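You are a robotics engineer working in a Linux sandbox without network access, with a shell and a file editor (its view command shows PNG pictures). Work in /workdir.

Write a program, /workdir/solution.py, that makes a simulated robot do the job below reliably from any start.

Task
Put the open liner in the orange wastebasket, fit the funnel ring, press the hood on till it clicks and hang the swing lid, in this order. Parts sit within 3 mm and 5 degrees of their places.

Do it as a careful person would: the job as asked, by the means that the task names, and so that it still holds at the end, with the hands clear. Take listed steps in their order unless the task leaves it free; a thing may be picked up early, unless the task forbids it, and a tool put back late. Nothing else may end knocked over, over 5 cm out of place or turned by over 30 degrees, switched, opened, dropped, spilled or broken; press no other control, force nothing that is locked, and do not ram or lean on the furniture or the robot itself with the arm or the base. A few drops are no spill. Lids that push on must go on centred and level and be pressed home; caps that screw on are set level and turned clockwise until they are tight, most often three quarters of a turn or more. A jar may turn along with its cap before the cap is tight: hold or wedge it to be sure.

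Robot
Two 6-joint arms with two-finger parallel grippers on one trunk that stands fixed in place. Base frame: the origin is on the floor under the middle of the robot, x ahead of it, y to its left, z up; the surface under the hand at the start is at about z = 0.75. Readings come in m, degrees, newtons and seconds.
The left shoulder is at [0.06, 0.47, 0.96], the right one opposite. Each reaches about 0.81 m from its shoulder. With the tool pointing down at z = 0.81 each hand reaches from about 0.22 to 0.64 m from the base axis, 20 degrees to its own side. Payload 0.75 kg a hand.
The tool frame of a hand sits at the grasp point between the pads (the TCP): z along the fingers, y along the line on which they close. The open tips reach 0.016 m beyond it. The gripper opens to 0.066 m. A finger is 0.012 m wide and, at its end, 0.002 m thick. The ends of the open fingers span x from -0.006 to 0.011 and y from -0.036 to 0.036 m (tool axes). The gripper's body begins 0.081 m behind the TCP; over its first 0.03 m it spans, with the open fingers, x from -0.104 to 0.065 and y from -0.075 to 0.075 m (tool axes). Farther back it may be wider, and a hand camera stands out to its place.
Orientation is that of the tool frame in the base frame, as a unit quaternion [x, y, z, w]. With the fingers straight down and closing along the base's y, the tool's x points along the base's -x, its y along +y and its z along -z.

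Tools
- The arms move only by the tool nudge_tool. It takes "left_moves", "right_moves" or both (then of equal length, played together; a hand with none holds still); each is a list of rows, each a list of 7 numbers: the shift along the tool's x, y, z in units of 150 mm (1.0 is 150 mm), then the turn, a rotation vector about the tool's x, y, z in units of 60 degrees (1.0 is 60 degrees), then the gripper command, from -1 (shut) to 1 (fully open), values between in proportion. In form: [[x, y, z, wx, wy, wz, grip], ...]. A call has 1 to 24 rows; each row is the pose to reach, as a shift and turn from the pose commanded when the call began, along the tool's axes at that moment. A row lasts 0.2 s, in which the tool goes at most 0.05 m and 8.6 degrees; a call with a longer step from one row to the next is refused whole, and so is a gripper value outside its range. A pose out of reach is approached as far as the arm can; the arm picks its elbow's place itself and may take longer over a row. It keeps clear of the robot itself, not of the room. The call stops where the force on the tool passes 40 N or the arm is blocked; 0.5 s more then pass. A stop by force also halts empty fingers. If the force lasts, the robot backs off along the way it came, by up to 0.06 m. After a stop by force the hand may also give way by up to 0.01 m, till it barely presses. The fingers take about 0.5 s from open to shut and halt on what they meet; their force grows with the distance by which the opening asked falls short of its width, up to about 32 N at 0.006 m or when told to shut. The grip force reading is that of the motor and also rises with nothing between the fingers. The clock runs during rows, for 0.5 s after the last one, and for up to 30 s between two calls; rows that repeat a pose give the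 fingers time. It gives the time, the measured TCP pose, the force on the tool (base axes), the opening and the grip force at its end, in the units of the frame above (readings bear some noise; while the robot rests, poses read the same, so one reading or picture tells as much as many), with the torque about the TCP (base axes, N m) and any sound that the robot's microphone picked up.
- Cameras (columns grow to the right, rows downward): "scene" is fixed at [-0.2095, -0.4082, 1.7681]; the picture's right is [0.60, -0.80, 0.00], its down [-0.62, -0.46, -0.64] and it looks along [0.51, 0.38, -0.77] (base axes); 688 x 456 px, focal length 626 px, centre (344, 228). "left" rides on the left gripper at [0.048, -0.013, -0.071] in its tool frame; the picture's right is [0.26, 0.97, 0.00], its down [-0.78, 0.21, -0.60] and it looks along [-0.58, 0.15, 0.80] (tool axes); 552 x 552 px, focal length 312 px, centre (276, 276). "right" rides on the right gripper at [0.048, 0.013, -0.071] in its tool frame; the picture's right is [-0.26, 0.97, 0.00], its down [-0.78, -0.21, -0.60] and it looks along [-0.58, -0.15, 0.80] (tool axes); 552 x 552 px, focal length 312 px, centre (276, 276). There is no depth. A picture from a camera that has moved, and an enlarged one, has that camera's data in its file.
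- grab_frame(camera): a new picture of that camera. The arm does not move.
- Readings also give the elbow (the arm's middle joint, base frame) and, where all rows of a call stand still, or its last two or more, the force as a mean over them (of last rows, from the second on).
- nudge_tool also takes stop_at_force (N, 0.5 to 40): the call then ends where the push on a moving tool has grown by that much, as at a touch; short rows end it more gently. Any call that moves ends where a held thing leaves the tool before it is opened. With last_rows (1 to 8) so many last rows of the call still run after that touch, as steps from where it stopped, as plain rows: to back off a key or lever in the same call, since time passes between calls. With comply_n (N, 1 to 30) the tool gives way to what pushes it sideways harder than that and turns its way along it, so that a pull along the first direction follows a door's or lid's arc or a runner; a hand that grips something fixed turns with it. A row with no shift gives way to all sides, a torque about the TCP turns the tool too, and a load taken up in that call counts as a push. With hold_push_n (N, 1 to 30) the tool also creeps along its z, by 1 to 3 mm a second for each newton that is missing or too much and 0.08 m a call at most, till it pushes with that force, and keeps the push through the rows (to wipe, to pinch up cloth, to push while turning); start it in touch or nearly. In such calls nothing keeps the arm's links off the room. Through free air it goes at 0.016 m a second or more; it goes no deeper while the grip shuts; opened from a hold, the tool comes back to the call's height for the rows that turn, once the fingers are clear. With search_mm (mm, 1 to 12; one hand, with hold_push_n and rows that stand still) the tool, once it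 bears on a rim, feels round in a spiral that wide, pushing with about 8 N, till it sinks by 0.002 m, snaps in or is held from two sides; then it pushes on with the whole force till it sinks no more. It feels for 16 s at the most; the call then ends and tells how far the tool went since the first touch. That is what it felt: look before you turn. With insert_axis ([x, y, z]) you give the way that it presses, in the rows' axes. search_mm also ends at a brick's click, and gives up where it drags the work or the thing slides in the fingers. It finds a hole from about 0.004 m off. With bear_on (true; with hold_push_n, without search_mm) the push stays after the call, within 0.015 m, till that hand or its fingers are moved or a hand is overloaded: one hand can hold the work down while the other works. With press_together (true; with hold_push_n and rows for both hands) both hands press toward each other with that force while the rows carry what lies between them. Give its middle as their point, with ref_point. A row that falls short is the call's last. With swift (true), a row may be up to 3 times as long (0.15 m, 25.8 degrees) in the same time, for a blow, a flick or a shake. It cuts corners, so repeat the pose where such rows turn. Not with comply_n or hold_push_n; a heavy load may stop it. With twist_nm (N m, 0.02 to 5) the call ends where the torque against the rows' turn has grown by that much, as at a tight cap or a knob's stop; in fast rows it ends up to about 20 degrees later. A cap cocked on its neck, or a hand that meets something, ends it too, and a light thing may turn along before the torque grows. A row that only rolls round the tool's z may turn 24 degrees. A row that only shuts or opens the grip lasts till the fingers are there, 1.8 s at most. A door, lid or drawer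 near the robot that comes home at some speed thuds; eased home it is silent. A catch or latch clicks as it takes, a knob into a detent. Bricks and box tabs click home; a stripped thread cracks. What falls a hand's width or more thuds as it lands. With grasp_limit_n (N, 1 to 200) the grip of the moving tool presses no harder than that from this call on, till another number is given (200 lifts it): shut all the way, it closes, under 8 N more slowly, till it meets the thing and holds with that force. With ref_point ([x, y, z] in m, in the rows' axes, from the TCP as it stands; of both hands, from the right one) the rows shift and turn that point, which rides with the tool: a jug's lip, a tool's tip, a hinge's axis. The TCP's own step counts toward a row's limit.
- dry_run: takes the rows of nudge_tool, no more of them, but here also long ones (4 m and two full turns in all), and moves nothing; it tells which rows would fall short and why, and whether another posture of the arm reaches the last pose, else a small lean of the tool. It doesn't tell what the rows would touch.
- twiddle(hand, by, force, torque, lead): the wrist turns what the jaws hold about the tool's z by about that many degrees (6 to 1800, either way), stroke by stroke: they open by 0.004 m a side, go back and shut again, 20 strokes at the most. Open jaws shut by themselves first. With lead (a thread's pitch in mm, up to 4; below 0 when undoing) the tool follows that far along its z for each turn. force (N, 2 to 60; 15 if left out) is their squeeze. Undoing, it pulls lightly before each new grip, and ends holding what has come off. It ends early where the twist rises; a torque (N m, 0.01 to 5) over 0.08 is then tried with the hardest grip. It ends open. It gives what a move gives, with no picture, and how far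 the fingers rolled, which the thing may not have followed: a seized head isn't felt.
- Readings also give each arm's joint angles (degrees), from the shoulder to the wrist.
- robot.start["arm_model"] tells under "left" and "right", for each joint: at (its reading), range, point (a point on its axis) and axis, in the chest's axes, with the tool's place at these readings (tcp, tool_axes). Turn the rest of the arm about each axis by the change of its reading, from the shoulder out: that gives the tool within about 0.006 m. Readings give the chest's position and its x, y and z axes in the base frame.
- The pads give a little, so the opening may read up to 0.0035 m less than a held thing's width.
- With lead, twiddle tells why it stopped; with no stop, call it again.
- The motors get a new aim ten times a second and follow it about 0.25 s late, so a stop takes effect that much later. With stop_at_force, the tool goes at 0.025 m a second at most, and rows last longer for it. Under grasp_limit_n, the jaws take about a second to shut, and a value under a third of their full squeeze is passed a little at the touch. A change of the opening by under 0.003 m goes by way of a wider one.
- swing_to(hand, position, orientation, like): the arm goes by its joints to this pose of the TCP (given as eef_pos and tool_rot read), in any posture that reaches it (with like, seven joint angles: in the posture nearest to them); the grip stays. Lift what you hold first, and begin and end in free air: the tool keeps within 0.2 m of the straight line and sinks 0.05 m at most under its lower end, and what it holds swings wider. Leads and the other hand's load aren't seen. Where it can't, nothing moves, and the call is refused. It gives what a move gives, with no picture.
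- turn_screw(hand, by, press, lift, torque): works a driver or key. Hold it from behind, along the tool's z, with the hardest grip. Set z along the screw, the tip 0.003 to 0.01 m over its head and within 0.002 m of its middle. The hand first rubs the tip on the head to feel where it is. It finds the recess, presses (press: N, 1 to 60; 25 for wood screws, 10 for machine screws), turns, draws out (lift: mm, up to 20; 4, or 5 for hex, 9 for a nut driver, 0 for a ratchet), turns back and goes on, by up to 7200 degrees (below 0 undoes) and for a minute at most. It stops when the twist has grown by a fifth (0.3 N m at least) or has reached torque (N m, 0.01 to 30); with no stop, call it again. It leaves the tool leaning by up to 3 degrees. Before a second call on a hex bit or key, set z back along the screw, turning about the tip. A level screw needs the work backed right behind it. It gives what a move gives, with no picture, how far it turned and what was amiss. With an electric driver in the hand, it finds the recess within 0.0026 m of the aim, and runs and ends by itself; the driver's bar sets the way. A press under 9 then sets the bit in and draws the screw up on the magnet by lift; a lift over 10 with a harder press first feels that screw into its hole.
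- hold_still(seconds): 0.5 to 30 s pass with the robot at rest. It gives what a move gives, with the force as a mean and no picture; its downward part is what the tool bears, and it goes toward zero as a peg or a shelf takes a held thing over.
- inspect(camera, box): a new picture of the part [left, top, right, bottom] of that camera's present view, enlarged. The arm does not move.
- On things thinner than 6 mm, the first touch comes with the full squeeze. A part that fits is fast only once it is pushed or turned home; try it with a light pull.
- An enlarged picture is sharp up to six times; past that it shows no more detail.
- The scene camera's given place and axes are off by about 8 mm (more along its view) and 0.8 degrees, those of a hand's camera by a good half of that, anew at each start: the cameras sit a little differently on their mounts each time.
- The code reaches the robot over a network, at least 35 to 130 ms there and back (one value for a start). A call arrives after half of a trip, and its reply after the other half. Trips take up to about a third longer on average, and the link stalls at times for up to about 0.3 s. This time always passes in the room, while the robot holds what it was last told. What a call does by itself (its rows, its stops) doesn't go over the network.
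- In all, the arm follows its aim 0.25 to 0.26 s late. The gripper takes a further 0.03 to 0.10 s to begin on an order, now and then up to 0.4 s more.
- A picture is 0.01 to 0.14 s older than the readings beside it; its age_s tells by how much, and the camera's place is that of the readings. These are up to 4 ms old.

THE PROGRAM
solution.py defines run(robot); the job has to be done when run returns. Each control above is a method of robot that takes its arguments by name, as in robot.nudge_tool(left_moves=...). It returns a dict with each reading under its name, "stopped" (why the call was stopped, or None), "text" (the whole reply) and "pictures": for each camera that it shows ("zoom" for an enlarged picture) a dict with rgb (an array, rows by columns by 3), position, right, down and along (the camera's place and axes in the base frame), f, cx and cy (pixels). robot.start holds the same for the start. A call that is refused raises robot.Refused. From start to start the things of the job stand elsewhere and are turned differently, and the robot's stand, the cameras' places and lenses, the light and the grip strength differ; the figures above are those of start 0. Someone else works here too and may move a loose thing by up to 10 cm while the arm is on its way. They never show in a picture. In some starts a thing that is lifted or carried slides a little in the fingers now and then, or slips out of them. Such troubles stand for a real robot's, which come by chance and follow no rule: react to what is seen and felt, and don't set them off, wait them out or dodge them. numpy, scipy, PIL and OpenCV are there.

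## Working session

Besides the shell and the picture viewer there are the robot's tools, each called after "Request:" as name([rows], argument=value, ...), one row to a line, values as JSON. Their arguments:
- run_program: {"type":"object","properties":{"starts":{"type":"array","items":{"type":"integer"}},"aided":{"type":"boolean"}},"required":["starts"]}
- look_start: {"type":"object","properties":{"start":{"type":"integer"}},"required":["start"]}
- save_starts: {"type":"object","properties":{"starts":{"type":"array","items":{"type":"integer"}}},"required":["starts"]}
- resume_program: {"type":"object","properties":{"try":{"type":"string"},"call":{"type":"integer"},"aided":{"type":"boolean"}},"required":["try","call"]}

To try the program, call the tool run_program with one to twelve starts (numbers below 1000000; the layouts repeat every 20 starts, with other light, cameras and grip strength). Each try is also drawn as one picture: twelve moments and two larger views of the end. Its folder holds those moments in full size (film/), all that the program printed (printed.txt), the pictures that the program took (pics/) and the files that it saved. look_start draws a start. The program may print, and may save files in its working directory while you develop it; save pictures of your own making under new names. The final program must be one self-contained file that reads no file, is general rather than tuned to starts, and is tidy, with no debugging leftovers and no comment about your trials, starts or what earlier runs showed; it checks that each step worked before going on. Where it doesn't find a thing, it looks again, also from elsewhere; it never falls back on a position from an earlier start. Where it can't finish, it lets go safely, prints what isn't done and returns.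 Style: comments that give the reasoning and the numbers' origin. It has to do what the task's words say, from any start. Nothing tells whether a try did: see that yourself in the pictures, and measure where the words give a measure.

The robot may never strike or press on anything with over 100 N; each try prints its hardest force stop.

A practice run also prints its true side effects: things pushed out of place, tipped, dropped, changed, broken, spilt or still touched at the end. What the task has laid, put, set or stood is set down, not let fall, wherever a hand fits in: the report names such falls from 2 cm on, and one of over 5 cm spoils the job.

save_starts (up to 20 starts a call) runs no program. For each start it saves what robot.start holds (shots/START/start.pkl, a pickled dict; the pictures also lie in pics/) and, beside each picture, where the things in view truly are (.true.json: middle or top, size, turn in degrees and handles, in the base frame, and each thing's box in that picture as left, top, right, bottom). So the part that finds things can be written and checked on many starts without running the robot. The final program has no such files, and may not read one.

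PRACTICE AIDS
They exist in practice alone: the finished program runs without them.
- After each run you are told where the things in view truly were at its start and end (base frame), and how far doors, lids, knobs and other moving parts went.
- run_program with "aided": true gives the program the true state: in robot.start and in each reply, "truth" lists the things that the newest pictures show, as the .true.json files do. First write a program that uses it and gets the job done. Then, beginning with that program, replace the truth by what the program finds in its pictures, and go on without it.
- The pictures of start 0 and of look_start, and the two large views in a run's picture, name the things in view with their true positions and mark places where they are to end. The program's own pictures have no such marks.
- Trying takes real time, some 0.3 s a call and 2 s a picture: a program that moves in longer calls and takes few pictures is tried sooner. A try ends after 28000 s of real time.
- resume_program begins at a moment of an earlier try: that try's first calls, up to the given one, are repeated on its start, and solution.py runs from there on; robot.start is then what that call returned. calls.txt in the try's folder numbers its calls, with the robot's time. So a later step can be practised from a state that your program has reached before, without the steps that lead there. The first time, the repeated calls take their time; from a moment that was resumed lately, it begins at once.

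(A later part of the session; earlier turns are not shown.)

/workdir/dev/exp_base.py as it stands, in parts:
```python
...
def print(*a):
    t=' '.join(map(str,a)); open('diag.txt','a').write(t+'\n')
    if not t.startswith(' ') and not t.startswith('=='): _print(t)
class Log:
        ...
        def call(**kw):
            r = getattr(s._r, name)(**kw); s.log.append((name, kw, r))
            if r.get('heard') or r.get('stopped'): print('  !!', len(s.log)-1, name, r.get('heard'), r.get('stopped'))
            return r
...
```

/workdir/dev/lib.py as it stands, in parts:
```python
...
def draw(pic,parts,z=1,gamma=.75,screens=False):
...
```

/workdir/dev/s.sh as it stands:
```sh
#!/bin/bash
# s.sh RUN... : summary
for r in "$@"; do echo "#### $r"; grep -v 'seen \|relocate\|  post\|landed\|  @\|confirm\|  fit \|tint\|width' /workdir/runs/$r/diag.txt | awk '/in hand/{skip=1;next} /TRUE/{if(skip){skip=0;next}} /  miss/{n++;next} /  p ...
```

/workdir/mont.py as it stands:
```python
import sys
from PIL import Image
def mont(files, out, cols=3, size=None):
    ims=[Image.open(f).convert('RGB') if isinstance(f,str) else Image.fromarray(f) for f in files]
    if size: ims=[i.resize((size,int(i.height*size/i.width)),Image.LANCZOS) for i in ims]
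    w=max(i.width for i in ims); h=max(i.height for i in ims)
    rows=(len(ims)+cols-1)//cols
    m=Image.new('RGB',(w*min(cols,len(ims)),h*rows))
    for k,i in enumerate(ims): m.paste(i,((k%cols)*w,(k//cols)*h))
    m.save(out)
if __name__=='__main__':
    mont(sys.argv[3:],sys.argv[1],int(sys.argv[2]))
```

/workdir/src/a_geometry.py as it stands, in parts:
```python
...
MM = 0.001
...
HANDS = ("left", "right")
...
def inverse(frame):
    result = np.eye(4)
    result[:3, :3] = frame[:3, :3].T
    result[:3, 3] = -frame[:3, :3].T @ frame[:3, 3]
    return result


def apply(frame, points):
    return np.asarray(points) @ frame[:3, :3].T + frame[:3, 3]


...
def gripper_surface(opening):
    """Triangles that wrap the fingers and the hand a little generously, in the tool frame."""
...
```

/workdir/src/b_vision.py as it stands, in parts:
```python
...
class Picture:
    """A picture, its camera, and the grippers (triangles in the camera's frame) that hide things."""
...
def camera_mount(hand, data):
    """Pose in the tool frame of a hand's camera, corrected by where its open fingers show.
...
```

```bash
cd /workdir && dev/s.sh 038_start143 038_start154
```

```text
#### 038_start143
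== liner ['l -35,46/0 l32 t 87 c19', 'r 60,25/0 l24 t -22 c14'] 45.7
Trouble: the liner is not where it was.
== liner ['r 39,46/0 l24 t -47 c11'] 172.0
Trouble: the liner is not where it was.
== liner ['r 39,46/0 l24 t -47 c11'] 228.4
Trouble: the liner is not where it was.
== liner ['r 42,46/0 l16 t -59 c8'] 304.6
(2 looks) sits [3.2 4.6 -0.0 | 0.0 -0.0 -0.3]
 TRUE liner [ 2.9 6.5 -13. ] yaw tilt 0 0.886
== nudge right 2 4.7 [1.4 0.5 -45.6 | -12.4 -21.8 177.3] 425.1
 gauge 0.0365 0.6
 TRUE liner [ 1.8 6.1 -14. ] yaw tilt 3 0.892
 sits [1.3 3.7 0.0 | 0.1 -0.1 -0.9]
 TRUE liner [ 1.3 4.8 -14. ] yaw tilt 0 0.886
== nudge right 1 1.6 [10.3 0.9 -41.8 | 7.0 16.0 1.0] 493.0
 gauge 0.0357 0.0
 TRUE liner [ -3.7 3.9 -14. ] yaw tilt 0 0.886
 sits [-2.7 2.0 0.0 | 0.0 -0.0 -1.3]
 TRUE liner [ -3.7 3.9 -14. ] yaw tilt 0 0.886
== nudge right 3 3.4 [6.6 0.9 -41.8 | -12.5 -10.9 178.7] 541.4
 gauge 0.0357 0.0
 TRUE liner [ 1.9 0.7 -13. ] yaw tilt 0 0.887
 sits [2.9 -0.6 -0.0 | 0.1 -0.0 0.3]
 TRUE liner [ 1.5 1.7 -13. ] yaw tilt 0 0.887
== nudge right 1 3.0 [-1.3 0.9 -41.8 | 6.9 24.0 1.5] 589.2
 gauge 0.0357 0.0
 TRUE liner [ -4.8 1.3 -14. ] yaw tilt 0 0.886
 sits [-1.9 -0.6 -0.0 | 0.1 -0.0 -1.1]
 TRUE liner [ -4.8 1.3 -14. ] yaw tilt 0 0.886
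== funnel ring ['r 62,0/35 l 8 t -19 c5'] 642.5
(2 looks) went in [2.6 -0.8 0.9 | -0.2 -1.0 -0.0] highest 2.3 [6.9, 9.6, 1.8]
 sits [-1.8 -1.3 2.4 | -0.4 -0.5 -0.5]
 TRUE funnel ring [-1.9 -0.7 67. ] yaw 0.0 tilt 1 0 
== hood ['r 61,0/0 l16 t 31 c1'] 771.1
(2 looks) went in [-1.5 -3.0 0.3 | -0.4 -0.2 0.8] highest 1.1 [4.0, 3.5, -0.6]
 sits [1.1 -1.4 2.4 | -0.0 0.3 0.4]
 TRUE hood [ 0. 0. 92.] yaw 0.0 tilt 0 0 
 press [30.0 -57.0 18.0 | -9.8 33.9 -85.2] [-30.0 57.0 18.0 | -16.2 15.4 92.0]
 push 0.75 [0.6, -1.2, 8.2] [-1.3, -1.4, 8.6] [ 1.8 -1.6 8.5] [4. 0.6 7.2]
 !! 448 nudge_tool snap None
 push 1.0 [-4.7, 5.8, 7.6] [1.9, 0.8, 10.2] [ 1.6 -1.8 7.9] [4.1 0.5 6.4]
== swing lid ['l 0,0/0 l16 t -75 c2', 'r 0,0/0 l40 t -42 c4'] 925.9
(2 looks) went in [0.2 1.4 3.1 | 0.3 -0.2 -0.3] highest 3.4 [-2.6, -2.7, 0.5]
 sits [-1.6 -0.9 1.1 | -0.7 -0.3 -0.3]
Done.
cpu 134
#### 038_start154
== liner ['l 60,-25/0 l24 t -82 c13'] 47.5
(3 looks) sits [-0.5 1.2 -0.0 | 0.0 0.0 -0.6]
 TRUE liner [ -1. 0.2 -13. ] yaw tilt 0 0.886
== funnel ring ['r 0,52/30 l 8 t 122 c11'] 185.2
 !! 104 nudge_tool None stopped in row 9 (right hand): the force on the tool passed its limit at 40 N (the readings are from after the stop); the comm
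Trouble: a move ended early (stopped in row 9 (right hand): the force on the tool passed its limit at 40 N (the readings are from after the stop); the
 resync [ 2.06851587 0.33594653 0.20893684 -0.85138885 0.45756465 2.6531081 ]
== funnel ring ['r 0,47/40 l 0 t -8 c4', 'r 0,47/40 l 8 t -49 c3'] 246.5
Trouble: the funnel ring is not where it was.
== funnel ring ['r 0,47/40 l 0 t -9 c4', 'r 0,47/40 l 8 t -48 c4'] 317.2
Trouble: the funnel ring is not where it was.
== funnel ring ['r 0,47/40 l 0 t -11 c4', 'r 0,47/40 l 8 t -49 c4'] 385.2
Trouble: the funnel ring is not where it was.
== funnel ring ['r 0,47/40 l 0 t -12 c4', 'r 0,47/40 l 0 t -49 c5'] 448.3
(2 looks) went in [-1.2 0.5 1.0 | 0.1 -0.4 0.5] highest 1.7 [-2.7, -1.6, -2.9]
 sits [-1.2 2.7 1.0 | -0.7 -0.3 -0.3]
 TRUE funnel ring [-1.5 2.4 65. ] yaw 0.0 tilt 0 0 
== nudge left 0 3.2 [-3.2 -33.0 -11.0 | -37.4 -0.0 176.1] 683.5
 TRUE funnel ring [-0.6 -2.9 66. ] yaw 0.0 tilt 0 0 
 sits [-1.4 -1.7 0.7 | -0.6 -0.2 -0.4]
 TRUE funnel ring [-0.6 -2.9 65. ] yaw 0.0 tilt 0 0 
== hood ['r 61,0/0 l16 t 101 c8'] 730.7
(2 looks) went in [1.8 -1.0 -0.3 | 0.0 -0.2 -1.1] highest 0.1 [3.6, 4.6, -0.5]
 sits [0.3 3.0 5.5 | 0.3 -0.1 -1.3]
 TRUE hood [ 0. 0. 92.] yaw 0.0 tilt 0 0 
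 press [0.0 57.0 18.0 | -21.6 5.5 90.4] [0.0 -57.0 18.0 | 30.9 21.2 -107.8]
 push 0.5 [2.4, -1.6, 8.9] [-5.6, -3.2, 2.9] [ 2.6 -2.6 8.8] [ 1.2 -0.8 5.3]
 !! 395 nudge_tool snap None
 push 0.75 [1.5, -0.9, 11.3] [0.7, -0.5, 7.4] [ 2.6 -2.3 8.8] [ 1.3 -0.6 4.2]
== swing lid ['l 0,0/0 l48 t -81 c8'] 914.1
(2 looks) went in [-0.6 -0.2 0.6 | -0.4 -0.1 0.3] highest 1.0 [-0.8, 1.6, -1.1]
 sits [0.6 -0.4 1.4 | 0.5 0.5 0.6]
 TRUE swing lid [ 1. -0.2 106. ] yaw 0.0 tilt 0 0 
Done.
cpu 248
```

```bash
cd /workdir && dev/s.sh 038_start144 038_start147 038_start149 038_start152
```

```text
#### 038_start144
== liner ['r -35,46/0 l32 t -95 c19'] 64.8
(3 looks) sits [-1.3 0.9 -0.0 | -0.0 0.0 1.9]
 TRUE liner [ -1.1 2. -13. ] yaw tilt 0 0.886
== funnel ring ['r 62,0/35 l 8 t 999 c12'] 184.2
(2 looks) went in [-1.6 1.5 2.5 | 0.1 0.1 0.1] highest 2.7 [1.7, 3.1, -0.6]
 sits [-2.3 -0.6 2.6 | 0.1 -0.2 -0.2]
 TRUE funnel ring [-3.1 1.9 65. ] yaw 0.0 tilt 0 0 
== hood ['r 61,0/0 l 8 t 18 c0'] 311.8
(2 looks) went in [-2.6 1.2 -1.0 | -1.9 0.2 0.3] highest 1.6 [2.3, 3.4, -1.2]
 sits [-1.2 -0.9 3.3 | -0.3 -0.2 -0.1]
 TRUE hood [ 0. 0. 92.] yaw 0.0 tilt 0 0 
 press [-0.0 -57.0 18.0 | 23.9 25.7 -83.4] [0.0 57.0 18.0 | -13.8 16.7 78.5]
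 push 0.75 [-0.4, 2.1, 6.7] [-4.2, -3.6, 6.5] [ 1.8 -1.2 7.3] [1.2 0.1 4.8]
 !! 236 nudge_tool snap None
 push 1.0 [-2.7, 2.0, 9.6] [-0.6, 0.2, 8.3] [ 2. -1.6 6.1] [ 1. -0.2 3.5]
== swing lid ['l 0,0/0 l 0 t -95 c1', 'l 0,0/0 l40 t -1 c6'] 471.2
(2 looks) went in [0.5 -0.4 1.1 | 0.3 -0.3 -0.0] highest 1.7 [0.8, -0.1, -1.0]
 sits [-1.8 0.8 1.9 | -0.7 0.2 -0.1]
 TRUE swing lid [ -1. -0. 106.] yaw 0.0 tilt 0 0 
Done.
cpu 108
#### 038_start147
== liner ['l 35,46/0 l32 t -2 c13'] 47.6
(3 looks) sits [3.4 5.3 -0.0 | -0.0 0.0 -1.4]
 TRUE liner [ -3.2 -5.9 -13. ] yaw tilt 0 0.886
== nudge right 2 6.2 [5.9 0.9 -53.8 | 0.0 -11.0 179.7] 154.3
 gauge 0.036 0.1
 TRUE liner [ -1.1 -3. -13. ] yaw tilt 0 0.887
 sits [0.9 2.9 -0.0 | 0.0 -0.0 0.8]
 TRUE liner [ -1.1 -3. -13. ] yaw tilt 0 0.886
== nudge right 1 1.3 [-13.3 0.9 -41.8 | 7.0 8.0 0.5] 215.9
 gauge 0.036 0.0
 TRUE liner [ -0.1 -3. -13. ] yaw tilt 0 0.886
 sits [1.0 2.8 -0.0 | 0.0 -0.0 0.7]
 TRUE liner [ -0.1 -3. -13. ] yaw tilt 0 0.886
== nudge right 2 3.2 [-6.2 0.9 -53.8 | 0.0 -11.0 179.7] 282.0
 gauge 0.036 0.0
 TRUE liner [ -0.1 -2. -13. ] yaw tilt 0 0.887
 sits [0.7 2.2 -0.0 | 0.0 -0.0 0.6]
 TRUE liner [ -0.1 -3. -13. ] yaw tilt 0 0.886
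== nudge right 1 1.0 [-13.0 0.9 -41.8 | 7.0 8.0 0.5] 339.4
 gauge 0.036 0.1
 TRUE liner [ -0.1 -3. -13. ] yaw tilt 0 0.886
 sits [0.7 2.1 -0.0 | 0.1 -0.0 0.5]
 TRUE liner [ -0.1 -3. -13. ] yaw tilt 0 0.886
== funnel ring ['r 0,50/35 l 0 t 103 c6', 'r 60,0/40 l 8 t 32 c2'] 399.4
(2 looks) went in [0.5 0.9 1.0 | 0.6 -0.0 -0.3] highest 1.7 [5.0, 1.9, 0.9]
 sits [2.7 -0.3 -0.0 | -0.5 0.3 -0.0]
 TRUE funnel ring [-3. 0.1 65. ] yaw 0.0 tilt 0 0 
== nudge right 3 2.8 [-0.0 -33.0 -11.0 | -12.6 -0.0 179.6] 617.1
 TRUE funnel ring [ 1. -0. 65.] yaw 0.0 tilt 1 1 
 sits [-1.4 0.4 -0.1 | -0.6 0.3 -0.4]
 TRUE funnel ring [ 1. -0. 65.] yaw 0.0 tilt 0 0 
== hood ['r 61,0/0 l 0 t 73 c0'] 668.5
(2 looks) went in [-2.2 -1.7 -2.4 | 0.1 0.2 -0.2] highest -1.9 [1.4, 1.0, -1.5]
 sits [-0.1 0.7 2.8 | -0.2 -0.1 -0.2]
 TRUE hood [ 0. 0. 92.] yaw 0.0 tilt 0 0 
 press [55.0 -57.0 18.0 | 25.1 25.0 87.1] [-55.0 57.0 18.0 | -23.3 17.5 163.8]
 push 0.75 [1.4, -1.0, 8.1] [0.4, 0.7, 7.0] [ 1.7 -1.8 7.3] [2.3 2.3 4.5]
 !! 387 nudge_tool snap None
 push 1.0 [3.2, -1.1, 10.1] [0.2, 0.0, 5.7] [ 2. -1.6 6.3] [2.1 2.2 3.3]
== swing lid ['l 0,0/0 l40 t 4 c6'] 823.6
(3 looks) went in [0.5 -0.4 0.4 | -0.3 -0.5 0.0] highest 1.1 [0.8, -1.8, 0.3]
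 sits [-0.0 -0.4 1.0 | -0.2 0.1 -0.1]
 TRUE swing lid [ -0.9 1.1 106. ] yaw 0.0 tilt 0 0 
Done.
cpu 112
#### 038_start149
== liner ['l -48,46/0 l 0 t-107 c2'] 48.2
(3 looks) sits [0.2 -3.7 -0.0 | -0.0 0.0 1.9]
 TRUE liner [ 0.2 3.2 -13. ] yaw tilt 0 0.886
== nudge right 0 5.0 [-11.9 1.0 -56.0 | 0.0 16.0 0.0] 167.6
 gauge 0.0359 0.1
 TRUE liner [ -0.5 1.9 -13. ] yaw tilt 0 0.887
 sits [0.1 -4.4 -0.0 | -0.1 0.0 1.8]
 TRUE liner [ 0.2 3.2 -13. ] yaw tilt 0 0.886
== nudge right 1 1.1 [-28.5 0.9 -41.8 | 6.9 24.0 1.5] 231.7
 gauge 0.0359 0.0
 TRUE liner [ 0.2 3.2 -13. ] yaw tilt 0 0.887
 sits [-0.5 -2.5 -0.0 | 0.1 0.1 1.4]
 TRUE liner [ 0.2 3.2 -13. ] yaw tilt 0 0.886
== nudge left 3 1.1 [-28.5 0.9 -41.8 | -12.5 10.9 -178.7] 288.2
 gauge 0.0364 0.1
 TRUE liner [ -1.7 2.7 -13. ] yaw tilt 0 0.886
 sits [1.6 -3.8 0.0 | -0.2 0.0 0.7]
 TRUE liner [ -1.7 2.7 -13. ] yaw tilt 0 0.886
== nudge right 0 3.9 [-4.9 1.0 -56.0 | 0.0 16.0 -0.0] 341.4
 gauge 0.0359 0.0
 TRUE liner [ -2.4 1.5 -13. ] yaw tilt 0 0.887
 sits [1.4 -3.4 0.0 | -0.1 0.0 0.7]
 TRUE liner [ -1.7 2.7 -13. ] yaw tilt 0 0.886
== nudge right 1 1.8 [-6.8 0.9 -41.8 | 6.9 24.0 1.5] 405.3
 gauge 0.0359 0.0
 TRUE liner [ -1.7 2.7 -13. ] yaw tilt 0 0.886
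 sits [1.2 -1.8 -0.0 | 0.0 0.0 0.7]
 TRUE liner [ -1.7 2.7 -13. ] yaw tilt 0 0.886
== funnel ring ['r 0,47/40 l 0 t 77 c4'] 461.5
(2 looks) went in [2.5 0.4 0.9 | 0.2 0.2 0.6] highest 1.4 [-1.5, -1.4, -0.4]
 sits [3.6 -3.3 1.7 | 0.3 0.1 0.0]
 TRUE funnel ring [-2.7 2.4 65. ] yaw 0.0 tilt 0 0 
== nudge left 3 3.6 [0.3 -33.0 -11.0 | 0.0 0.0 180.0] 589.5
 TRUE funnel ring [ 0.5 2.2 65. ] yaw 0.0 tilt 0 0 
 sits [0.1 -3.2 1.5 | 0.3 0.2 0.3]
 TRUE funnel ring [ 0.5 2.2 65. ] yaw 0.0 tilt 0 0 
== nudge left 2 3.6 [2.7 -33.0 -11.0 | -12.6 -0.0 179.6] 636.2
 TRUE funnel ring [ 1.2 -0.7 66. ] yaw 0.0 tilt 0 0 
 sits [0.4 -0.3 1.3 | 0.4 0.1 0.4]
 TRUE funnel ring [ 0.2 -1. 65. ] yaw 0.0 tilt 0 0 
== hood ['r 61,0/0 l24 t -22 c1'] 687.2
(2 looks) went in [0.4 -0.2 1.6 | 0.2 -0.1 0.4] highest 1.9 [1.5, 2.9, -1.3]
 sits [1.1 -1.5 3.9 | -0.3 0.7 0.4]
 TRUE hood [ 0. 0. 92.] yaw -1.0 tilt 0 0 
 press [0.0 -57.0 18.0 | 31.6 6.1 21.2] [0.0 57.0 18.0 | -17.6 14.5 99.8]
 push 1.0 [1.9, -0.2, 10.7] [0.0, -1.0, 9.1] [ 1.6 -1.5 4.8] [1. 0.8 4.3]
 !! 410 nudge_tool snap None
 push 1.25 [-0.3, 1.3, 10.6] [-3.4, -3.5, 9.0] [ 2. -1.6 4.2] [1.4 1. 3.4]
== swing lid ['l 0,0/0 l24 t-121 c2'] 844.3
(2 looks) went in [0.1 -0.0 0.3 | -0.2 0.2 0.4] highest 0.6 [-0.8, 1.4, -0.7]
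 sits [-2.1 2.0 2.9 | -0.3 0.4 -0.5]
 TRUE swing lid [ 1.9 0.4 106. ] yaw -1.0 tilt 0 0 
Done.
cpu 97
#### 038_start152
== liner ['l 60,-25/0 l24 t -82 c14'] 52.8
(2 looks) sits [-1.5 1.7 -0.0 | -0.0 0.1 -3.1]
 TRUE liner [ -1.8 1.4 -13. ] yaw tilt 0 0.886
== nudge right 2 3.8 [36.0 0.9 -53.8 | 7.0 -0.0 -0.0] 165.7
 gauge 0.036 0.1
 TRUE liner [ -2.2 -0.6 -13. ] yaw tilt 0 0.887
 sits [-1.8 0.7 -0.0 | -0.0 0.1 -2.4]
 TRUE liner [ -2. 0.4 -13. ] yaw tilt 0 0.886
== nudge right 3 2.9 [19.6 0.9 -41.8 | -12.5 -10.9 178.7] 231.2
 gauge 0.036 0.1
 TRUE liner [ 0. 0. -12.] yaw tilt 0 0.888
 sits [-0.2 0.0 -0.0 | -0.0 0.1 -1.2]
 TRUE liner [ -0.2 -1. -13. ] yaw tilt 0 0.886
== funnel ring ['r 20,52/30 l 8 t -11 c16'] 290.8
(2 looks) went in [1.3 -1.4 2.4 | -0.8 -0.3 -0.4] highest 3.7 [-0.1, -1.6, -0.3]
 sits [1.4 3.0 -0.2 | -0.4 -0.3 0.0]
 TRUE funnel ring [ 1.6 2.8 65. ] yaw 0.0 tilt 0 0 
== nudge right 0 3.2 [0.1 -33.0 -11.0 | -25.1 0.0 178.2] 429.3
 TRUE funnel ring [ 1. -0.2 65. ] yaw 0.0 tilt 0 0 
 sits [1.4 -0.2 0.4 | -0.5 -0.4 0.1]
 TRUE funnel ring [ 1. -0.2 65. ] yaw 0.0 tilt 0 0 
== hood ['r 61,0/0 l 0 t 46 c0'] 479.9
(2 looks) went in [-2.7 2.1 -1.1 | -0.4 -0.6 -0.4] highest 0.2 [0.1, -0.7, -2.1]
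 sits [1.6 0.8 3.2 | 0.5 0.9 -0.5]
 TRUE hood [ 0. 0. 92.] yaw 0.0 tilt 0 0 
 press [30.0 57.0 18.0 | -20.4 7.5 78.7] [-30.0 -57.0 18.0 | 18.6 13.8 -105.6]
 push 0.75 [-1.7, 3.3, 7.3] [-3.4, -1.7, 7.6] [ 1.5 -2.4 7.6] [2. 1.3 4. ]
 !! 296 nudge_tool snap None
 push 1.0 [-2.6, 3.1, 7.1] [1.8, 0.3, 10.4] [ 1.2 -2.6 6.6] [1.8 1.2 3.1]
== swing lid ['l 0,0/0 l32 t-148 c9'] 636.5
(2 looks) went in [0.4 0.0 -0.2 | -0.0 -0.3 0.3] highest 0.1 [2.6, -4.7, 2.0]
 sits [2.0 -1.1 2.2 | 0.4 -1.0 -0.8]
 TRUE swing lid [ 2. -0.4 106. ] yaw 0.0 tilt 0 0 
Done.
cpu 106
```

```bash
cd /workdir && sed -n '1,/^== funnel/p' runs/038_start143/diag.txt | grep -v 'seen ' | cut -c1-150 | head -70; echo; sed -n '/^== funnel/,/^== hood/p' runs/038_start154/diag.txt | cut -c1-150 | head -120
```

```text
  @ 16 complete
== liner ['l -35,46/0 l32 t  87 c19', 'r 60,25/0 l24 t -22 c14'] 45.7
  @ 16 pick
  confirm 0.99/148 [2.7 3.2 0.7 | -0.5 -0.5 -0.1]
  confirm 0.99/107 [0.1 0.3 2.3 | 0.1 0.1 -0.1]
  confirm 1.00/86 [0.0 0.1 0.5 | 0.1 0.2 0.1]
  landed [-0.3 0.6 0.1 | 0.0 0.0 0.0]
  width 0.0012 33.0
  @ 34 release
  relocate 0.88/327 [7.2 -2.7 -0.0 | 0.0 0.0 -0.0]
  post [ 141. -349.  444.]
  relocate 0.89/314 [3.2 -1.2 0.0 | -0.0 -0.0 0.3]
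  post [ 328. -257.  374.]
  @ 50 pick
  confirm 0.74/253 [0.8 -1.2 -1.7 | -0.5 1.1 0.7]
  confirm 0.75/253 [0.1 -1.1 -1.3 | -0.7 1.7 1.2]
  confirm 0.85/195 [1.6 -0.2 1.8 | -0.4 0.1 0.0]
  confirm 0.55/146 [1.5 -3.4 -0.8 | -0.2 -0.1 0.7]
  confirm 0.13/136 [6.0 -17.7 -0.4 | -0.4 0.1 2.7]
Trouble: the liner is not where it was.
  @ 61 take_stock
== liner ['r 39,46/0 l24 t -47 c11'] 172.0
  relocate 0.93/324 [4.7 -2.2 -0.0 | 0.0 0.0 -0.2]
  post [ 139. -350.  444.]
  relocate 0.88/313 [2.5 -0.6 0.0 | -0.0 -0.0 0.1]
  post [ 327. -258.  374.]
  @ 81 pick
  confirm 0.77/243 [1.5 0.4 -1.4 | -0.7 0.3 0.5]
  confirm 0.77/244 [2.0 0.6 -1.3 | -0.7 0.6 0.7]
  confirm 0.53/179 [1.1 -0.4 1.1 | -0.5 0.1 -0.1]
  confirm 0.42/187 [-1.9 -13.6 -7.8 | -2.6 0.6 -0.5]
Trouble: the liner is not where it was.
  @ 86 take_stock
== liner ['r 39,46/0 l24 t -47 c11'] 228.4
  relocate 0.93/325 [2.9 -1.8 -0.0 | 0.0 0.0 -0.1]
  post [ 138. -350.  444.]
  relocate 0.88/312 [1.8 -0.4 0.0 | -0.0 -0.0 0.1]
  post [ 326. -259.  374.]
  @ 106 pick
  confirm 0.76/244 [2.0 1.0 -0.7 | -0.6 -0.1 0.4]
  confirm 0.76/248 [2.8 1.2 0.0 | -0.6 0.6 0.6]
  confirm 0.70/181 [-0.1 -0.7 -0.6 | -0.1 0.2 -0.7]
  confirm 0.48/188 [-2.7 -12.1 -8.2 | -2.1 0.4 -0.4]
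  confirm 0.41/131 [-0.0 -0.1 0.0 | -0.3 0.1 0.1]
  confirm 0.84/146 [19.5 -15.6 -0.7 | -0.3 0.4 14.9]
  confirm 0.51/136 [2.2 2.8 0.7 | 0.1 -0.0 0.3]
  confirm 0.40/134 [-0.6 -13.2 -0.5 | -5.1 -0.2 -5.0]
Trouble: the liner is not where it was.
  @ 121 take_stock
== liner ['r 42,46/0 l16 t -59 c8'] 304.6
  relocate 0.96/326 [2.4 -1.6 -0.0 | 0.0 0.0 -0.2]
  post [ 138. -351.  444.]
  relocate 0.91/313 [1.0 -0.3 0.0 | -0.0 -0.0 0.1]
  post [ 326. -260.  374.]
  @ 141 pick
  confirm 0.81/197 [-0.1 -1.1 0.8 | -1.0 -0.1 -0.0]
  confirm 0.68/158 [-0.8 -0.5 0.2 | -0.3 -0.0 -0.5]
  confirm 0.36/166 [-0.0 -19.3 -4.8 | -4.6 0.1 -2.9]
  confirm 0.68/119 [0.3 0.1 0.7 | -0.4 -0.1 -0.2]
  confirm 0.79/126 [5.3 -0.9 0.2 | -1.3 0.0 -1.7]
  confirm 0.80/118 [-0.2 1.4 0.5 | -0.8 -0.0 0.2]
  confirm 0.86/125 [5.0 2.8 0.7 | -1.3 -0.2 -2.3]
  landed [-0.3 -0.1 1.0 | 0.1 -0.2 0.2]
  width 0.0014 33.1
  @ 162 insert
  fit 1 of 1 0.86/277 0.97/212 0.81/279 0.91/218 cam [-0.1 -0.5 0.7 | 0.1 -0.1 0.0] basket [-0.0 -0.2 0.0 | 0.0 0.0 0.1]
  tint 1.00
  in hand [3.7 7.7 2.1 | 5.9 1.2 0.6] at [6.0 6.7 183.7 | 1.7 0.7 1.4] 0.0014
   TRUE liner [  6.8   4.7 169. ] yaw  tilt  0 1.07 basket [0.484, -0.098, 0.825] 159.0
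  miss [8.0 7.8 21.0 | -1.3 0.8 1.3]

== funnel ring ['r 0,52/30 l 8 t 122 c11'] 185.2
  relocate 0.36/338 [14.0 5.2 0.0 | 0.0 0.0 -0.5]
  relocate 0.32/340 [17.5 2.8 0.0 | 0.0 0.0 -0.4]
  relocate 0.62/295 [-15.4 4.0 -0.0 | -0.0 -0.0 0.1]
  relocate 0.43/327 [4.0 1.8 0.0 | 0.0 0.0 -1.8]
  relocate 0.48/314 [-7.4 -12.9 -0.0 | -0.0 -0.0 0.2]
  seen left wastebasket 7 [-0.0 0.0 -1.8 | -0.5 0.2 0.0]
  post [-78. 220. 393.]
  relocate 0.92/258 [-1.0 11.2 0.0 | -0.0 0.0 0.9]
  seen left wastebasket 7 [-0.2 3.0 3.5 | -0.7 -0.2 0.4]
  post [-371.   68.  424.]
  @ 97 pick
  relocate 0.85/331 [-2.1 -0.0 -0.0 | 0.0 -0.0 -0.0]
  relocate 0.85/331 [-2.0 -0.0 -0.0 | 0.0 -0.0 -0.0]
  relocate 0.85/331 [-2.2 -0.0 -0.0 | 0.0 -0.0 -0.0]
  seen right funnel ring 3 [-1.0 0.1 -0.2 | 0.0 -0.1 -0.0]
  confirm 0.89/260 [0.6 -0.5 -0.1 | -0.0 -0.1 0.1]
  !! 104 nudge_tool None stopped in row 9 (right hand): the force on the tool passed its limit at 40 N (the readings are from after the stop); the com
Trouble: a move ended early (stopped in row 9 (right hand): the force on the tool passed its limit at 40 N (the readings are from after the stop); the
  @ 104 take_stock
  resync [ 2.06851587  0.33594653  0.20893684 -0.85138885  0.45756465  2.6531081 ]
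  seen right funnel ring 8 [-0.0 0.0 2.2 | -0.2 -0.2 0.0]
  seen right wastebasket 9 [-0.0 -0.0 -2.5 | -0.3 1.1 -0.0]
== funnel ring ['r 0,47/40 l 0 t  -8 c4', 'r 0,47/40 l 8 t -49 c3'] 246.5
  @ 115 pick
  relocate 0.92/301 [-2.9 0.7 0.0 | 0.0 -0.0 -0.1]
  seen right funnel ring 8 [-1.0 0.5 0.2 | 0.1 -0.1 -0.0]
  confirm 0.95/257 [0.2 0.2 0.1 | 0.1 -0.1 0.2]
  confirm 0.35/226 [3.9 0.1 -3.8 | 1.1 0.1 0.2]
  confirm 0.29/228 [3.8 3.0 -4.2 | 2.0 -0.2 0.3]
Trouble: the funnel ring is not where it was.
  @ 126 take_stock
  seen right funnel ring 10 [-0.0 0.0 2.0 | -0.2 -0.1 0.0]
  seen left wastebasket 11 [-0.0 0.0 -0.5 | 0.5 -0.1 0.0]
== funnel ring ['r 0,47/40 l 0 t  -9 c4', 'r 0,47/40 l 8 t -48 c4'] 317.2
  @ 136 pick
  relocate 0.92/302 [-1.1 1.1 0.0 | 0.0 -0.0 0.3]
  seen right funnel ring 10 [-0.3 0.4 0.1 | 0.0 -0.2 0.1]
  confirm 0.95/253 [0.1 0.5 -0.4 | 0.2 0.0 0.3]
  confirm 0.37/210 [3.6 1.0 -2.5 | 0.1 -0.2 -0.1]
  confirm 0.26/210 [3.4 4.1 -1.6 | 0.6 0.1 1.1]
Trouble: the funnel ring is not where it was.
  @ 147 take_stock
  seen right funnel ring 12 [-0.0 0.0 2.2 | -0.3 -0.1 -0.0]
  seen left wastebasket 11 [-0.4 -0.1 -0.6 | 0.5 -0.1 -0.1]
== funnel ring ['r 0,47/40 l 0 t -11 c4', 'r 0,47/40 l 8 t -49 c4'] 385.2
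  @ 157 pick
  relocate 0.91/301 [-0.6 1.7 -0.0 | -0.0 -0.0 0.2]
  seen right funnel ring 12 [-0.1 0.8 -0.5 | 0.0 -0.1 0.1]
  confirm 0.93/257 [-0.4 0.3 0.4 | 0.1 -0.1 -0.1]
  confirm 0.38/213 [5.3 0.3 -2.5 | 0.2 -0.4 -0.1]
  confirm 0.31/218 [5.6 1.6 -2.8 | 1.3 -0.0 -0.6]
Trouble: the funnel ring is not where it was.
  @ 168 take_stock
  seen right funnel ring 13 [-0.0 0.0 1.8 | -0.3 -0.0 0.0]
  seen left wastebasket 11 [-0.1 -0.3 -0.2 | 0.3 -0.1 -0.0]
== funnel ring ['r 0,47/40 l 0 t -12 c4', 'r 0,47/40 l 0 t -49 c5'] 448.3
  @ 178 pick
  relocate 0.90/313 [0.6 1.2 0.0 | 0.0 -0.0 0.3]
  seen right funnel ring 13 [0.3 0.6 0.1 | 0.1 -0.1 0.1]
  confirm 0.95/255 [0.1 0.2 -0.1 | 0.1 -0.1 -0.1]
  confirm 0.97/193 [0.5 -0.3 0.1 | -0.0 -0.1 0.1]
  landed [1.4 1.9 0.2 | -0.1 0.1 0.3]
  width 0.005 20.9
  @ 195 release
  seen right funnel ring 14 [-0.0 -0.0 1.3 | -0.0 -0.2 0.0]
  relocate 0.92/348 [-1.8 1.8 0.0 | 0.0 0.0 0.1]
  seen left wastebasket 11 [-1.0 2.9 5.0 | 0.3 -0.1 0.1]
  post [-142.  125.  430.]
  relocate 0.88/299 [-4.4 -4.3 0.0 | 0.0 -0.0 0.3]
  seen left wastebasket 11 [-0.6 0.2 0.1 | 0.6 -0.5 0.2]
  post [ 75. 369. 424.]
  @ 220 pick
  relocate 0.91/285 [1.6 -0.8 0.0 | -0.0 0.0 -0.3]
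  seen right funnel ring 14 [0.8 -0.2 1.1 | 0.1 -0.1 -0.1]
  confirm 0.95/212 [-0.6 -0.4 0.4 | -0.2 -0.2 -0.0]
  confirm 0.94/189 [-0.3 0.4 -0.6 | -0.0 0.0 -0.0]
  confirm 0.95/187 [-0.2 0.0 -0.1 | 0.1 -0.1 0.0]
  landed [0.4 -0.5 0.3 | 0.2 -0.2 0.2]
  width 0.0049 21.0
  @ 244 insert
  fit 9 of 9 0.87/401 0.85/227 0.79/400 0.89/282 0.82/101 0.62/180 cam [1.7 -14.4 -8.6 | 1.4 -0.4 -0.4] basket [0.3 0.2 0.1 | -0.0 0.0 0.1]
  tint 0.89
  in hand [-16.2 -0.3 -9.7 | -12.0 0.5 -0.1] at [-14.4 -3.7 79.5 | -12.1 1.0 -0.8] 0.0038
   TRUE funnel ring [-13.8  -2.2 143. ] yaw 0.0 tilt 12 0  basket [0.461, 0.015, 0.825] 12.0
  miss [-14.4 -13.3 55.3 | 0.0 1.0 -0.7]
  fit 1 of 1 0.85/440 0.92/194 0.68/434 0.81/180 0.90/103 0.93/72 cam [-0.4 1.2 0.6 | -0.5 0.6 -0.1] basket [-0.1 0.2 0.0 | -0.0 -0.1 -0.0]
  tint 0.90
  in hand [-16.7 -0.4 -9.5 | -11.5 0.7 -0.1] at [-0.6 -2.3 23.9 | -11.7 0.3 0.2] 0.0038
   TRUE funnel ring [ 0.  0. 88.] yaw 1.0 tilt 12 0  basket [0.461, 0.015, 0.825] 12.0
  miss [-0.6 -0.4 1.7 | 0.0 0.3 0.2]
  fit 1 of 1 0.79/402 0.80/129 0.87/439 0.97/167 0.98/98 1.00/60 cam [-0.2 -1.5 1.6 | -0.3 0.3 0.1] basket [0.7 1.5 0.2 | 0.0 0.1 -0.1]
  tint 0.89
  in hand [-15.5 3.7 -5.4 | -6.4 0.4 -0.0] at [-1.2 -1.1 7.2 | -6.4 -0.4 0.5] 0.0042
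   TRUE funnel ring [-1.   0.2 72. ] yaw 1.0 tilt 6 0  basket [0.461, 0.015, 0.825] 12.0
  went in [-1.2 0.5 1.0 | 0.1 -0.4 0.5] highest 1.7 [-2.7, -1.6, -2.9]
  @ 270 release
  @ 285 inspect
  fit 1 of 1 0.89/450 0.97/179 0.83/415 0.86/140 cam [-0.4 -0.5 1.3 | 0.1 0.1 -0.0] basket [0.3 -0.4 0.1 | 0.2 -0.0 0.3]
  tint 1.00
  sits [-1.2 2.7 1.0 | -0.7 -0.3 -0.3]
   TRUE funnel ring [-1.5  2.4 65. ] yaw 0.0 tilt 0 0  basket [0.461, 0.015, 0.825] 12.0
== nudge left 0 3.2 [-3.2 -33.0 -11.0 | -37.4 -0.0 176.1] 683.5
  confirm 0.97/378 [-1.5 -0.6 6.5 | -0.1 -0.3 0.1]
   TRUE funnel ring [-0.6 -2.9 66. ] yaw 0.0 tilt 0 0  basket [0.461, 0.014, 0.825] 12.0
  @ 307 inspect
  fit 1 of 1 0.81/366 0.87/141 0.86/427 0.96/169 cam [1.3 -0.4 0.1 | 0.1 0.0 0.2] basket [0.1 -0.8 0.1 | 0.1 -0.0 -0.2]
  tint 1.00
  sits [-1.4 -1.7 0.7 | -0.6 -0.2 -0.4]
   TRUE funnel ring [-0.6 -2.9 65. ] yaw 0.0 tilt 0 0  basket [0.461, 0.014, 0.825] 12.0
  @ 316 complete
== hood ['r 61,0/0 l16 t 101 c8'] 730.7
```

View /workdir/runs/038_start154/film.png

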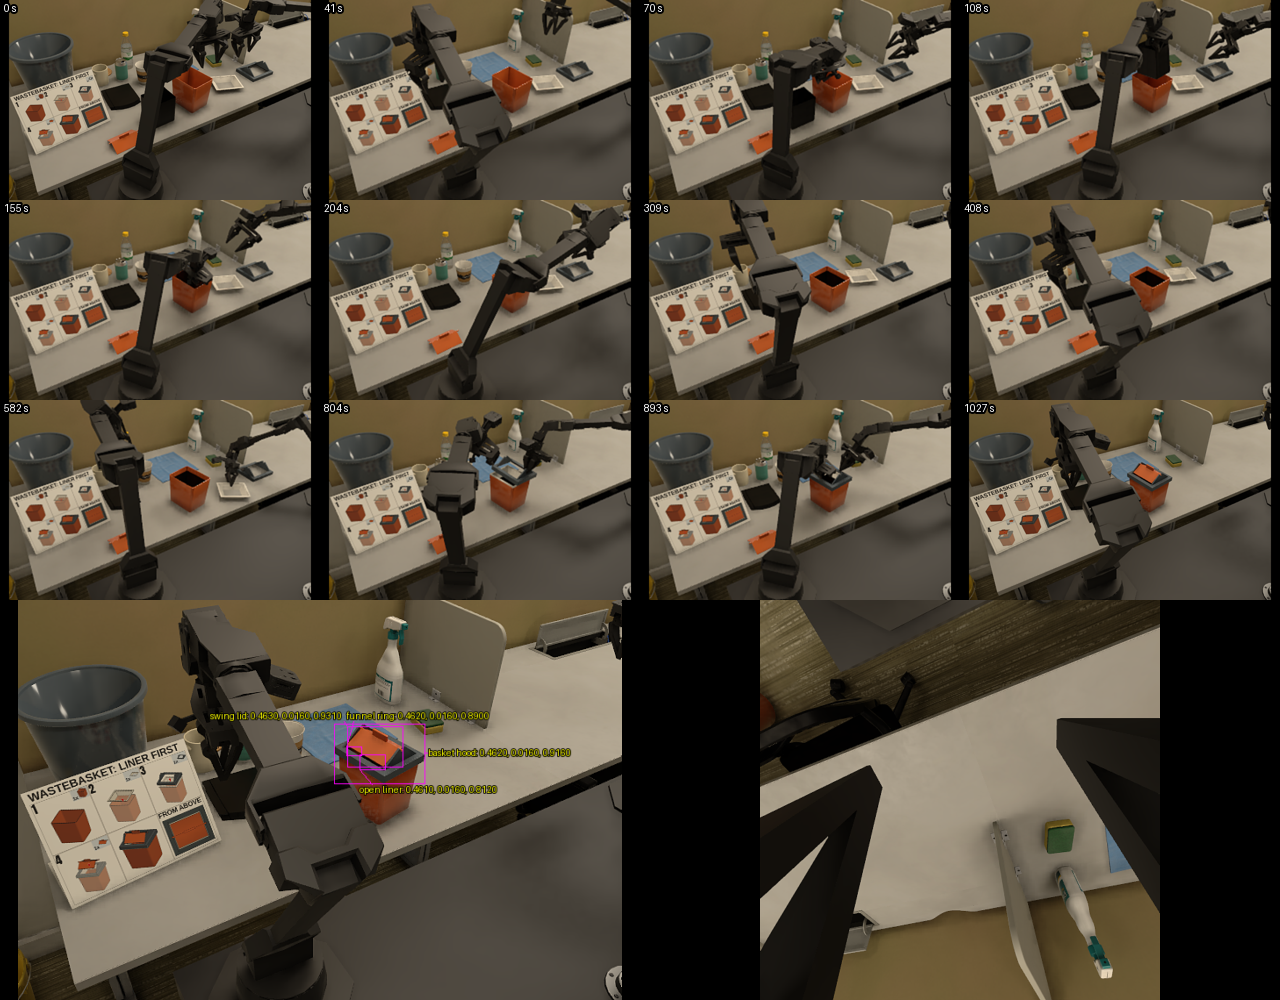

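```bash
cd /workdir/dev && cat see.py; cat > t_tr.py <<'EOF'
from lib import *
# t_tr.py RUN FROM TO name... : truth and hands over calls
log=pickle.load(open(glob.glob(f'/workdir/runs/{sys.argv[1]}*/log.pkl')[0],'rb'))
for i in range(int(sys.argv[2]),int(sys.argv[3])):
    n,kw,r=log[i]; T={t['name']:t for t in r.get('truth') or []}
    s='%d %s %s'%(i,n[:6],'/'.join(k[0]+str(len(v)) if k.endswith('moves') else str(v) for k,v in kw.items() if k!='box'))
    for h in HANDS:
        if h+'_moves' in kw: s+=' %s F%s w%.0f'%((np.array(r[h+'_eef_pos'])*1000).round(0),np.round(r[h+'_contact_force']),r[h+'_gripper_width']*1000)
    for a in sys.argv[4:]:
        for k,t in T.items():
            if a in k and 'leaflet' not in k and not(a=='basket' and 'hood' in k): s+=' | %s %s y%s t%s'%(a,(np.array(t['centre'])*1000).round(0),t.get('yaw'),t.get('tilt'))
    print(s)
EOF
python3 t_tr.py 038_start154 72 128 ring basket | cut -c1-190
```

```text
from lib import *
ims=[]
for a in sys.argv[1:]:
    run,k=a.split(':'); m=meas(run)[int(k)]
    pics,bodies=scene(m)
    ims+=[draw(p,bodies) for p in pics]
mont(ims,'/workdir/v/see.png',4 if len(ims)>4 else 2,size=None if len(ims)<=4 else 480)
72 nudge_ l9 [390.  22. 954.] F[ 1. -2. -0.] w1 | ring [ 475. -242.  762.] y-111.0 t0 | basket [451.   8. 825.] y12.0 t0
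73 nudge_ l9 [388.  22. 929.] F[-0.  1. -0.] w1 | ring [ 475. -242.  762.] y-111.0 t0 | basket [451.   8. 825.] y12.0 t0
74 nudge_ l9 [389.  22. 906.] F[-0.  1. -1.] w1 | ring [ 475. -242.  762.] y-111.0 t0 | basket [451.   8. 825.] y12.0 t0
75 nudge_ l6 [389.  20. 907.] F[ 1. -3. -1.] w1 | ring [ 475. -242.  762.] y-111.0 t0 | basket [451.   8. 825.] y12.0 t0
76 nudge_ l6 [388.  23. 905.] F[-3.  3. -3.] w1 | ring [ 475. -242.  762.] y-111.0 t0 | basket [451.   8. 825.] y12.0 t0
77 nudge_ l6 [389.  21. 906.] F[ 3. -5.  0.] w1 | ring [ 475. -242.  762.] y-111.0 t0 | basket [451.   8. 825.] y12.0 t0
78 nudge_ l4 [388.  22. 905.] F[-2.  2. -1.] w5 | ring [ 475. -242.  762.] y-111.0 t0 | basket [451.   8. 825.] y12.0 t0
79 nudge_ l13 [386.  22. 928.] F[-2.  4. -2.] w5 | ring [ 475. -242.  762.] y-111.0 t0 | basket [451.   8. 825.] y12.0 t0
80 nudge_ l3 [385.  24. 932.] F[ 1.  0. -4.] w5 | ring [ 475. -242.  762.] y-111.0 t0 | basket [451.   8. 825.] y12.0 t0
81 nudge_ l20 [ 246.  458. 1137.] F[ 4. -2.  4.] w14 | ring [ 475. -242.  762.] y-111.0 t0 | basket [451.   8. 825.] y12.0 t0
82 hold_s 1 | ring [ 475. -242.  762.] y-111.0 t0 | basket [451.   8. 825.] y12.0 t0
83 nudge_ r14 [ 236. -434. 1143.] F[3. 2. 3.] w66 | ring [ 475. -242.  762.] y-111.0 t0
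84 nudge_ r24 [ 236. -436. 1142.] F[ 2. -0.  4.] w66 | ring [ 475. -242.  762.] y-111.0 t0
85 nudge_ r7 [ 236. -436. 1142.] F[ 1. -0.  2.] w66 | ring [ 475. -242.  762.] y-111.0 t0
86 nudge_ r18 [ 430.  -28. 1104.] F[ -8. -10.  -6.] w66 | ring [ 475. -242.  762.] y-111.0 t0 | basket [451.   8. 825.] y12.0 t0
87 hold_s 0.5 | ring [ 475. -242.  762.] y-111.0 t0 | basket [451.   8. 825.] y12.0 t0
88 inspec right | ring [ 475. -242.  762.] y-111.0 t0 | basket [451.   8. 825.] y12.0 t0
89 hold_s 0.5 | ring [ 475. -242.  762.] y-111.0 t0 | basket [451.   8. 825.] y12.0 t0
90 nudge_ r17 [ 237. -435. 1144.] F[3. 1. 4.] w66 | ring [ 475. -242.  762.] y-111.0 t0
91 nudge_ l1 [ 245.  460. 1135.] F[ 2. -2.  0.] w66 | ring [ 475. -242.  762.] y-111.0 t0
92 nudge_ l16 [ 401.  139. 1097.] F[ 2. -2.  3.] w66 | ring [ 475. -242.  762.] y-111.0 t0 | basket [451.   8. 825.] y12.0 t0
93 hold_s 0.5 | ring [ 475. -242.  762.] y-111.0 t0 | basket [451.   8. 825.] y12.0 t0
94 inspec left | ring [ 475. -242.  762.] y-111.0 t0 | basket [451.   8. 825.] y12.0 t0
95 nudge_ l10 [ 184.   -1. 1144.] F[-0. 14. -6.] w66 | ring [ 475. -242.  762.] y-111.0 t0 | basket [451.   8. 825.] y12.0 t0
96 hold_s 0.5 | ring [ 475. -242.  762.] y-111.0 t0 | basket [451.   8. 825.] y12.0 t0
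97 inspec left | ring [ 475. -242.  762.] y-111.0 t0 | basket [451.   8. 825.] y12.0 t0
98 nudge_ r19 [ 235. -436. 1142.] F[-0.  0. -0.] w23 | ring [ 475. -242.  762.] y-111.0 t0 | basket [451.   8. 825.] y12.0 t0
99 nudge_ r15 [ 370. -188.  873.] F[1. 0. 2.] w23 | ring [ 475. -242.  762.] y-111.0 t0 | basket [451.   8. 825.] y12.0 t0
100 grab_f right | ring [ 475. -242.  762.] y-111.0 t0 | basket [451.   8. 825.] y12.0 t0
101 nudge_ r6 [ 403. -199.  824.] F[-14.  -7.  23.] w23 | ring [ 475. -242.  762.] y-111.0 t0 | basket [455.  11. 825.] y12.0 t0
102 grab_f right | ring [ 475. -242.  762.] y-111.0 t0 | basket [455.  11. 825.] y12.0 t0
103 nudge_ r9 [ 407. -196.  822.] F[-11.  -7.  15.] w23 | ring [ 475. -242.  762.] y-111.0 t0 | basket [457.  13. 825.] y12.0 t0
104 nudge_ r12 [ 412. -194.  820.] F[2. 0. 1.] w23 | ring [ 526. -262.  762.] y-111.0 t0 | basket [461.  15. 825.] y12.0 t0
105 nudge_ l19 [ 248.  461. 1137.] F[ 3. -1.  3.] w66 | ring [ 526. -262.  762.] y-111.0 t0 | basket [461.  15. 825.] y12.0 t0
106 nudge_ r8 [ 397. -187.  852.] F[ 3.  3. -5.] w23 | ring [ 526. -262.  762.] y-111.0 t0 | basket [461.  15. 825.] y12.0 t0
107 nudge_ r16 [ 238. -440. 1144.] F[3. 0. 3.] w23 | ring [ 526. -262.  762.] y-111.0 t0
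108 nudge_ r3 [ 277. -406. 1181.] F[-4. -2. -5.] w66 | ring [ 526. -262.  762.] y-111.0 t0
109 grab_f right | ring [ 526. -262.  762.] y-111.0 t0
110 nudge_ r3 [ 234. -435. 1144.] F[4. 0. 4.] w66 | ring [ 526. -262.  762.] y-111.0 t0
111 nudge_ r3 [ 277. -406. 1181.] F[-4. -2. -4.] w66 | ring [ 526. -262.  762.] y-111.0 t0
112 grab_f right | ring [ 526. -262.  762.] y-111.0 t0
113 nudge_ r7 [ 277. -207. 1185.] F[-5. -5. -5.] w66 | ring [ 526. -262.  762.] y-111.0 t0
114 grab_f right | ring [ 526. -262.  762.] y-111.0 t0
115 nudge_ r9 [ 235. -434. 1144.] F[4. 1. 3.] w66 | ring [ 526. -262.  762.] y-111.0 t0
116 nudge_ r2 [ 234. -436. 1143.] F[3. 1. 2.] w23 | ring [ 526. -262.  762.] y-111.0 t0
117 nudge_ r17 [ 403. -225.  856.] F[0. 1. 2.] w23 | ring [ 526. -262.  762.] y-111.0 t0 | basket [461.  15. 825.] y12.0 t0
118 grab_f right | ring [ 526. -262.  762.] y-111.0 t0 | basket [461.  15. 825.] y12.0 t0
119 nudge_ r5 [ 444. -250.  797.] F[-3. -4.  3.] w23 | ring [ 526. -262.  762.] y-111.0 t0 | basket [461.  15. 825.] y12.0 t0
120 grab_f right | ring [ 526. -262.  762.] y-111.0 t0 | basket [461.  15. 825.] y12.0 t0
121 nudge_ r9 [ 454. -254.  781.] F[-0.  0. -2.] w23 | ring [ 526. -262.  762.] y-111.0 t0 | basket [461.  15. 825.] y12.0 t0
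122 nudge_ r9 [ 469. -257.  769.] F[ 0.  2. -1.] w23 | ring [ 540. -262.  773.] y-110.0 t18 | basket [461.  15. 825.] y12.0 t0
123 nudge_ r6 [ 470. -257.  769.] F[ 1.  1. -1.] w23 | ring [ 542. -263.  773.] y-110.0 t18 | basket [461.  15. 825.] y12.0 t0
124 nudge_ r6 [ 471. -257.  769.] F[ 2.  1. -1.] w23 | ring [ 542. -263.  773.] y-110.0 t18 | basket [461.  15. 825.] y12.0 t0
125 nudge_ r6 [ 471. -258.  770.] F[ 1.  2. -1.] w23 | ring [ 543. -263.  771.] y-110.0 t15 | basket [461.  15. 825.] y12.0 t0
126 grab_f right | ring [ 543. -263.  771.] y-110.0 t15 | basket [461.  15. 825.] y12.0 t0
127 nudge_ r7 [ 447. -252.  790.] F[ 5.  4. -6.] w23 | ring [ 541. -264.  762.] y-109.0 t0 | basket [461.  15. 825.] y12.0 t0
```

```bash
cd /workdir/dev && cat > t_pic.py <<'EOF'
from lib import *
# t_pic.py RUN statecall call... : pictures with the finger model
run=sys.argv[1]
log=pickle.load(open(glob.glob(f'/workdir/runs/{run}*/log.pkl')[0],'rb'))
start=log[0][2]; ims=[]
for h in HANDS:
    m,q=camera_mount(h,start['pictures'][h]); print(h,m[:3,3]/MM,q)
for i in map(int,sys.argv[2:]):
    n,kw,r=log[i]; h=kw['camera']; m,q=camera_mount(h,start['pictures'][h])
    rd=[x[2] for x in log[:i] if 'left_eef_pos' in x[2]][-1]
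    d=r['pictures'].get('zoom') or r['pictures'][h]
    p=Picture(d,None,[apply(inverse(m),gripper_surface(rd[h+'_gripper_width']))])
    ims.append(draw(p,[],screens=True))
mont(ims,'/workdir/v/see.png',3 if len(ims)>4 else 2)
EOF
python3 t_pic.py 038_start154 120 126 193 196 2>&1 | tail -3; grep -n "grab_frame\|inspect" ../runs/038_start154/calls.txt | sed -n 12,40p | cut -c1-60
```

```text
    n,kw,r=log[i]; h=kw['camera']; m,q=camera_mount(h,start['pictures'][h])
                     ~~^^^^^^^^^^
KeyError: 'camera'
39:39 90.2 s grab_frame
49:49 109.5 s inspect
52:52 112.5 s inspect
58:58 122.5 s inspect
61:61 125.6 s inspect
65:65 131.4 s inspect
68:68 134.4 s inspect
88:88 183.8 s inspect
94:94 199.8 s inspect
97:97 204.8 s inspect
100:100 213.5 s grab_frame
102:102 216.3 s grab_frame
109:109 233.2 s grab_frame
112:112 238.2 s grab_frame
114:114 242.4 s grab_frame
118:118 281.6 s grab_frame
120:120 284.1 s grab_frame
126:126 294.7 s grab_frame
130:130 303.5 s grab_frame
133:133 309.4 s grab_frame
135:135 313.2 s grab_frame
139:139 349.2 s grab_frame
141:141 351.6 s grab_frame
147:147 362.2 s grab_frame
151:151 370.6 s grab_frame
154:154 376.1 s grab_frame
156:156 380.1 s grab_frame
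160:160 411.9 s grab_frame
162:162 414.6 s grab_frame
```

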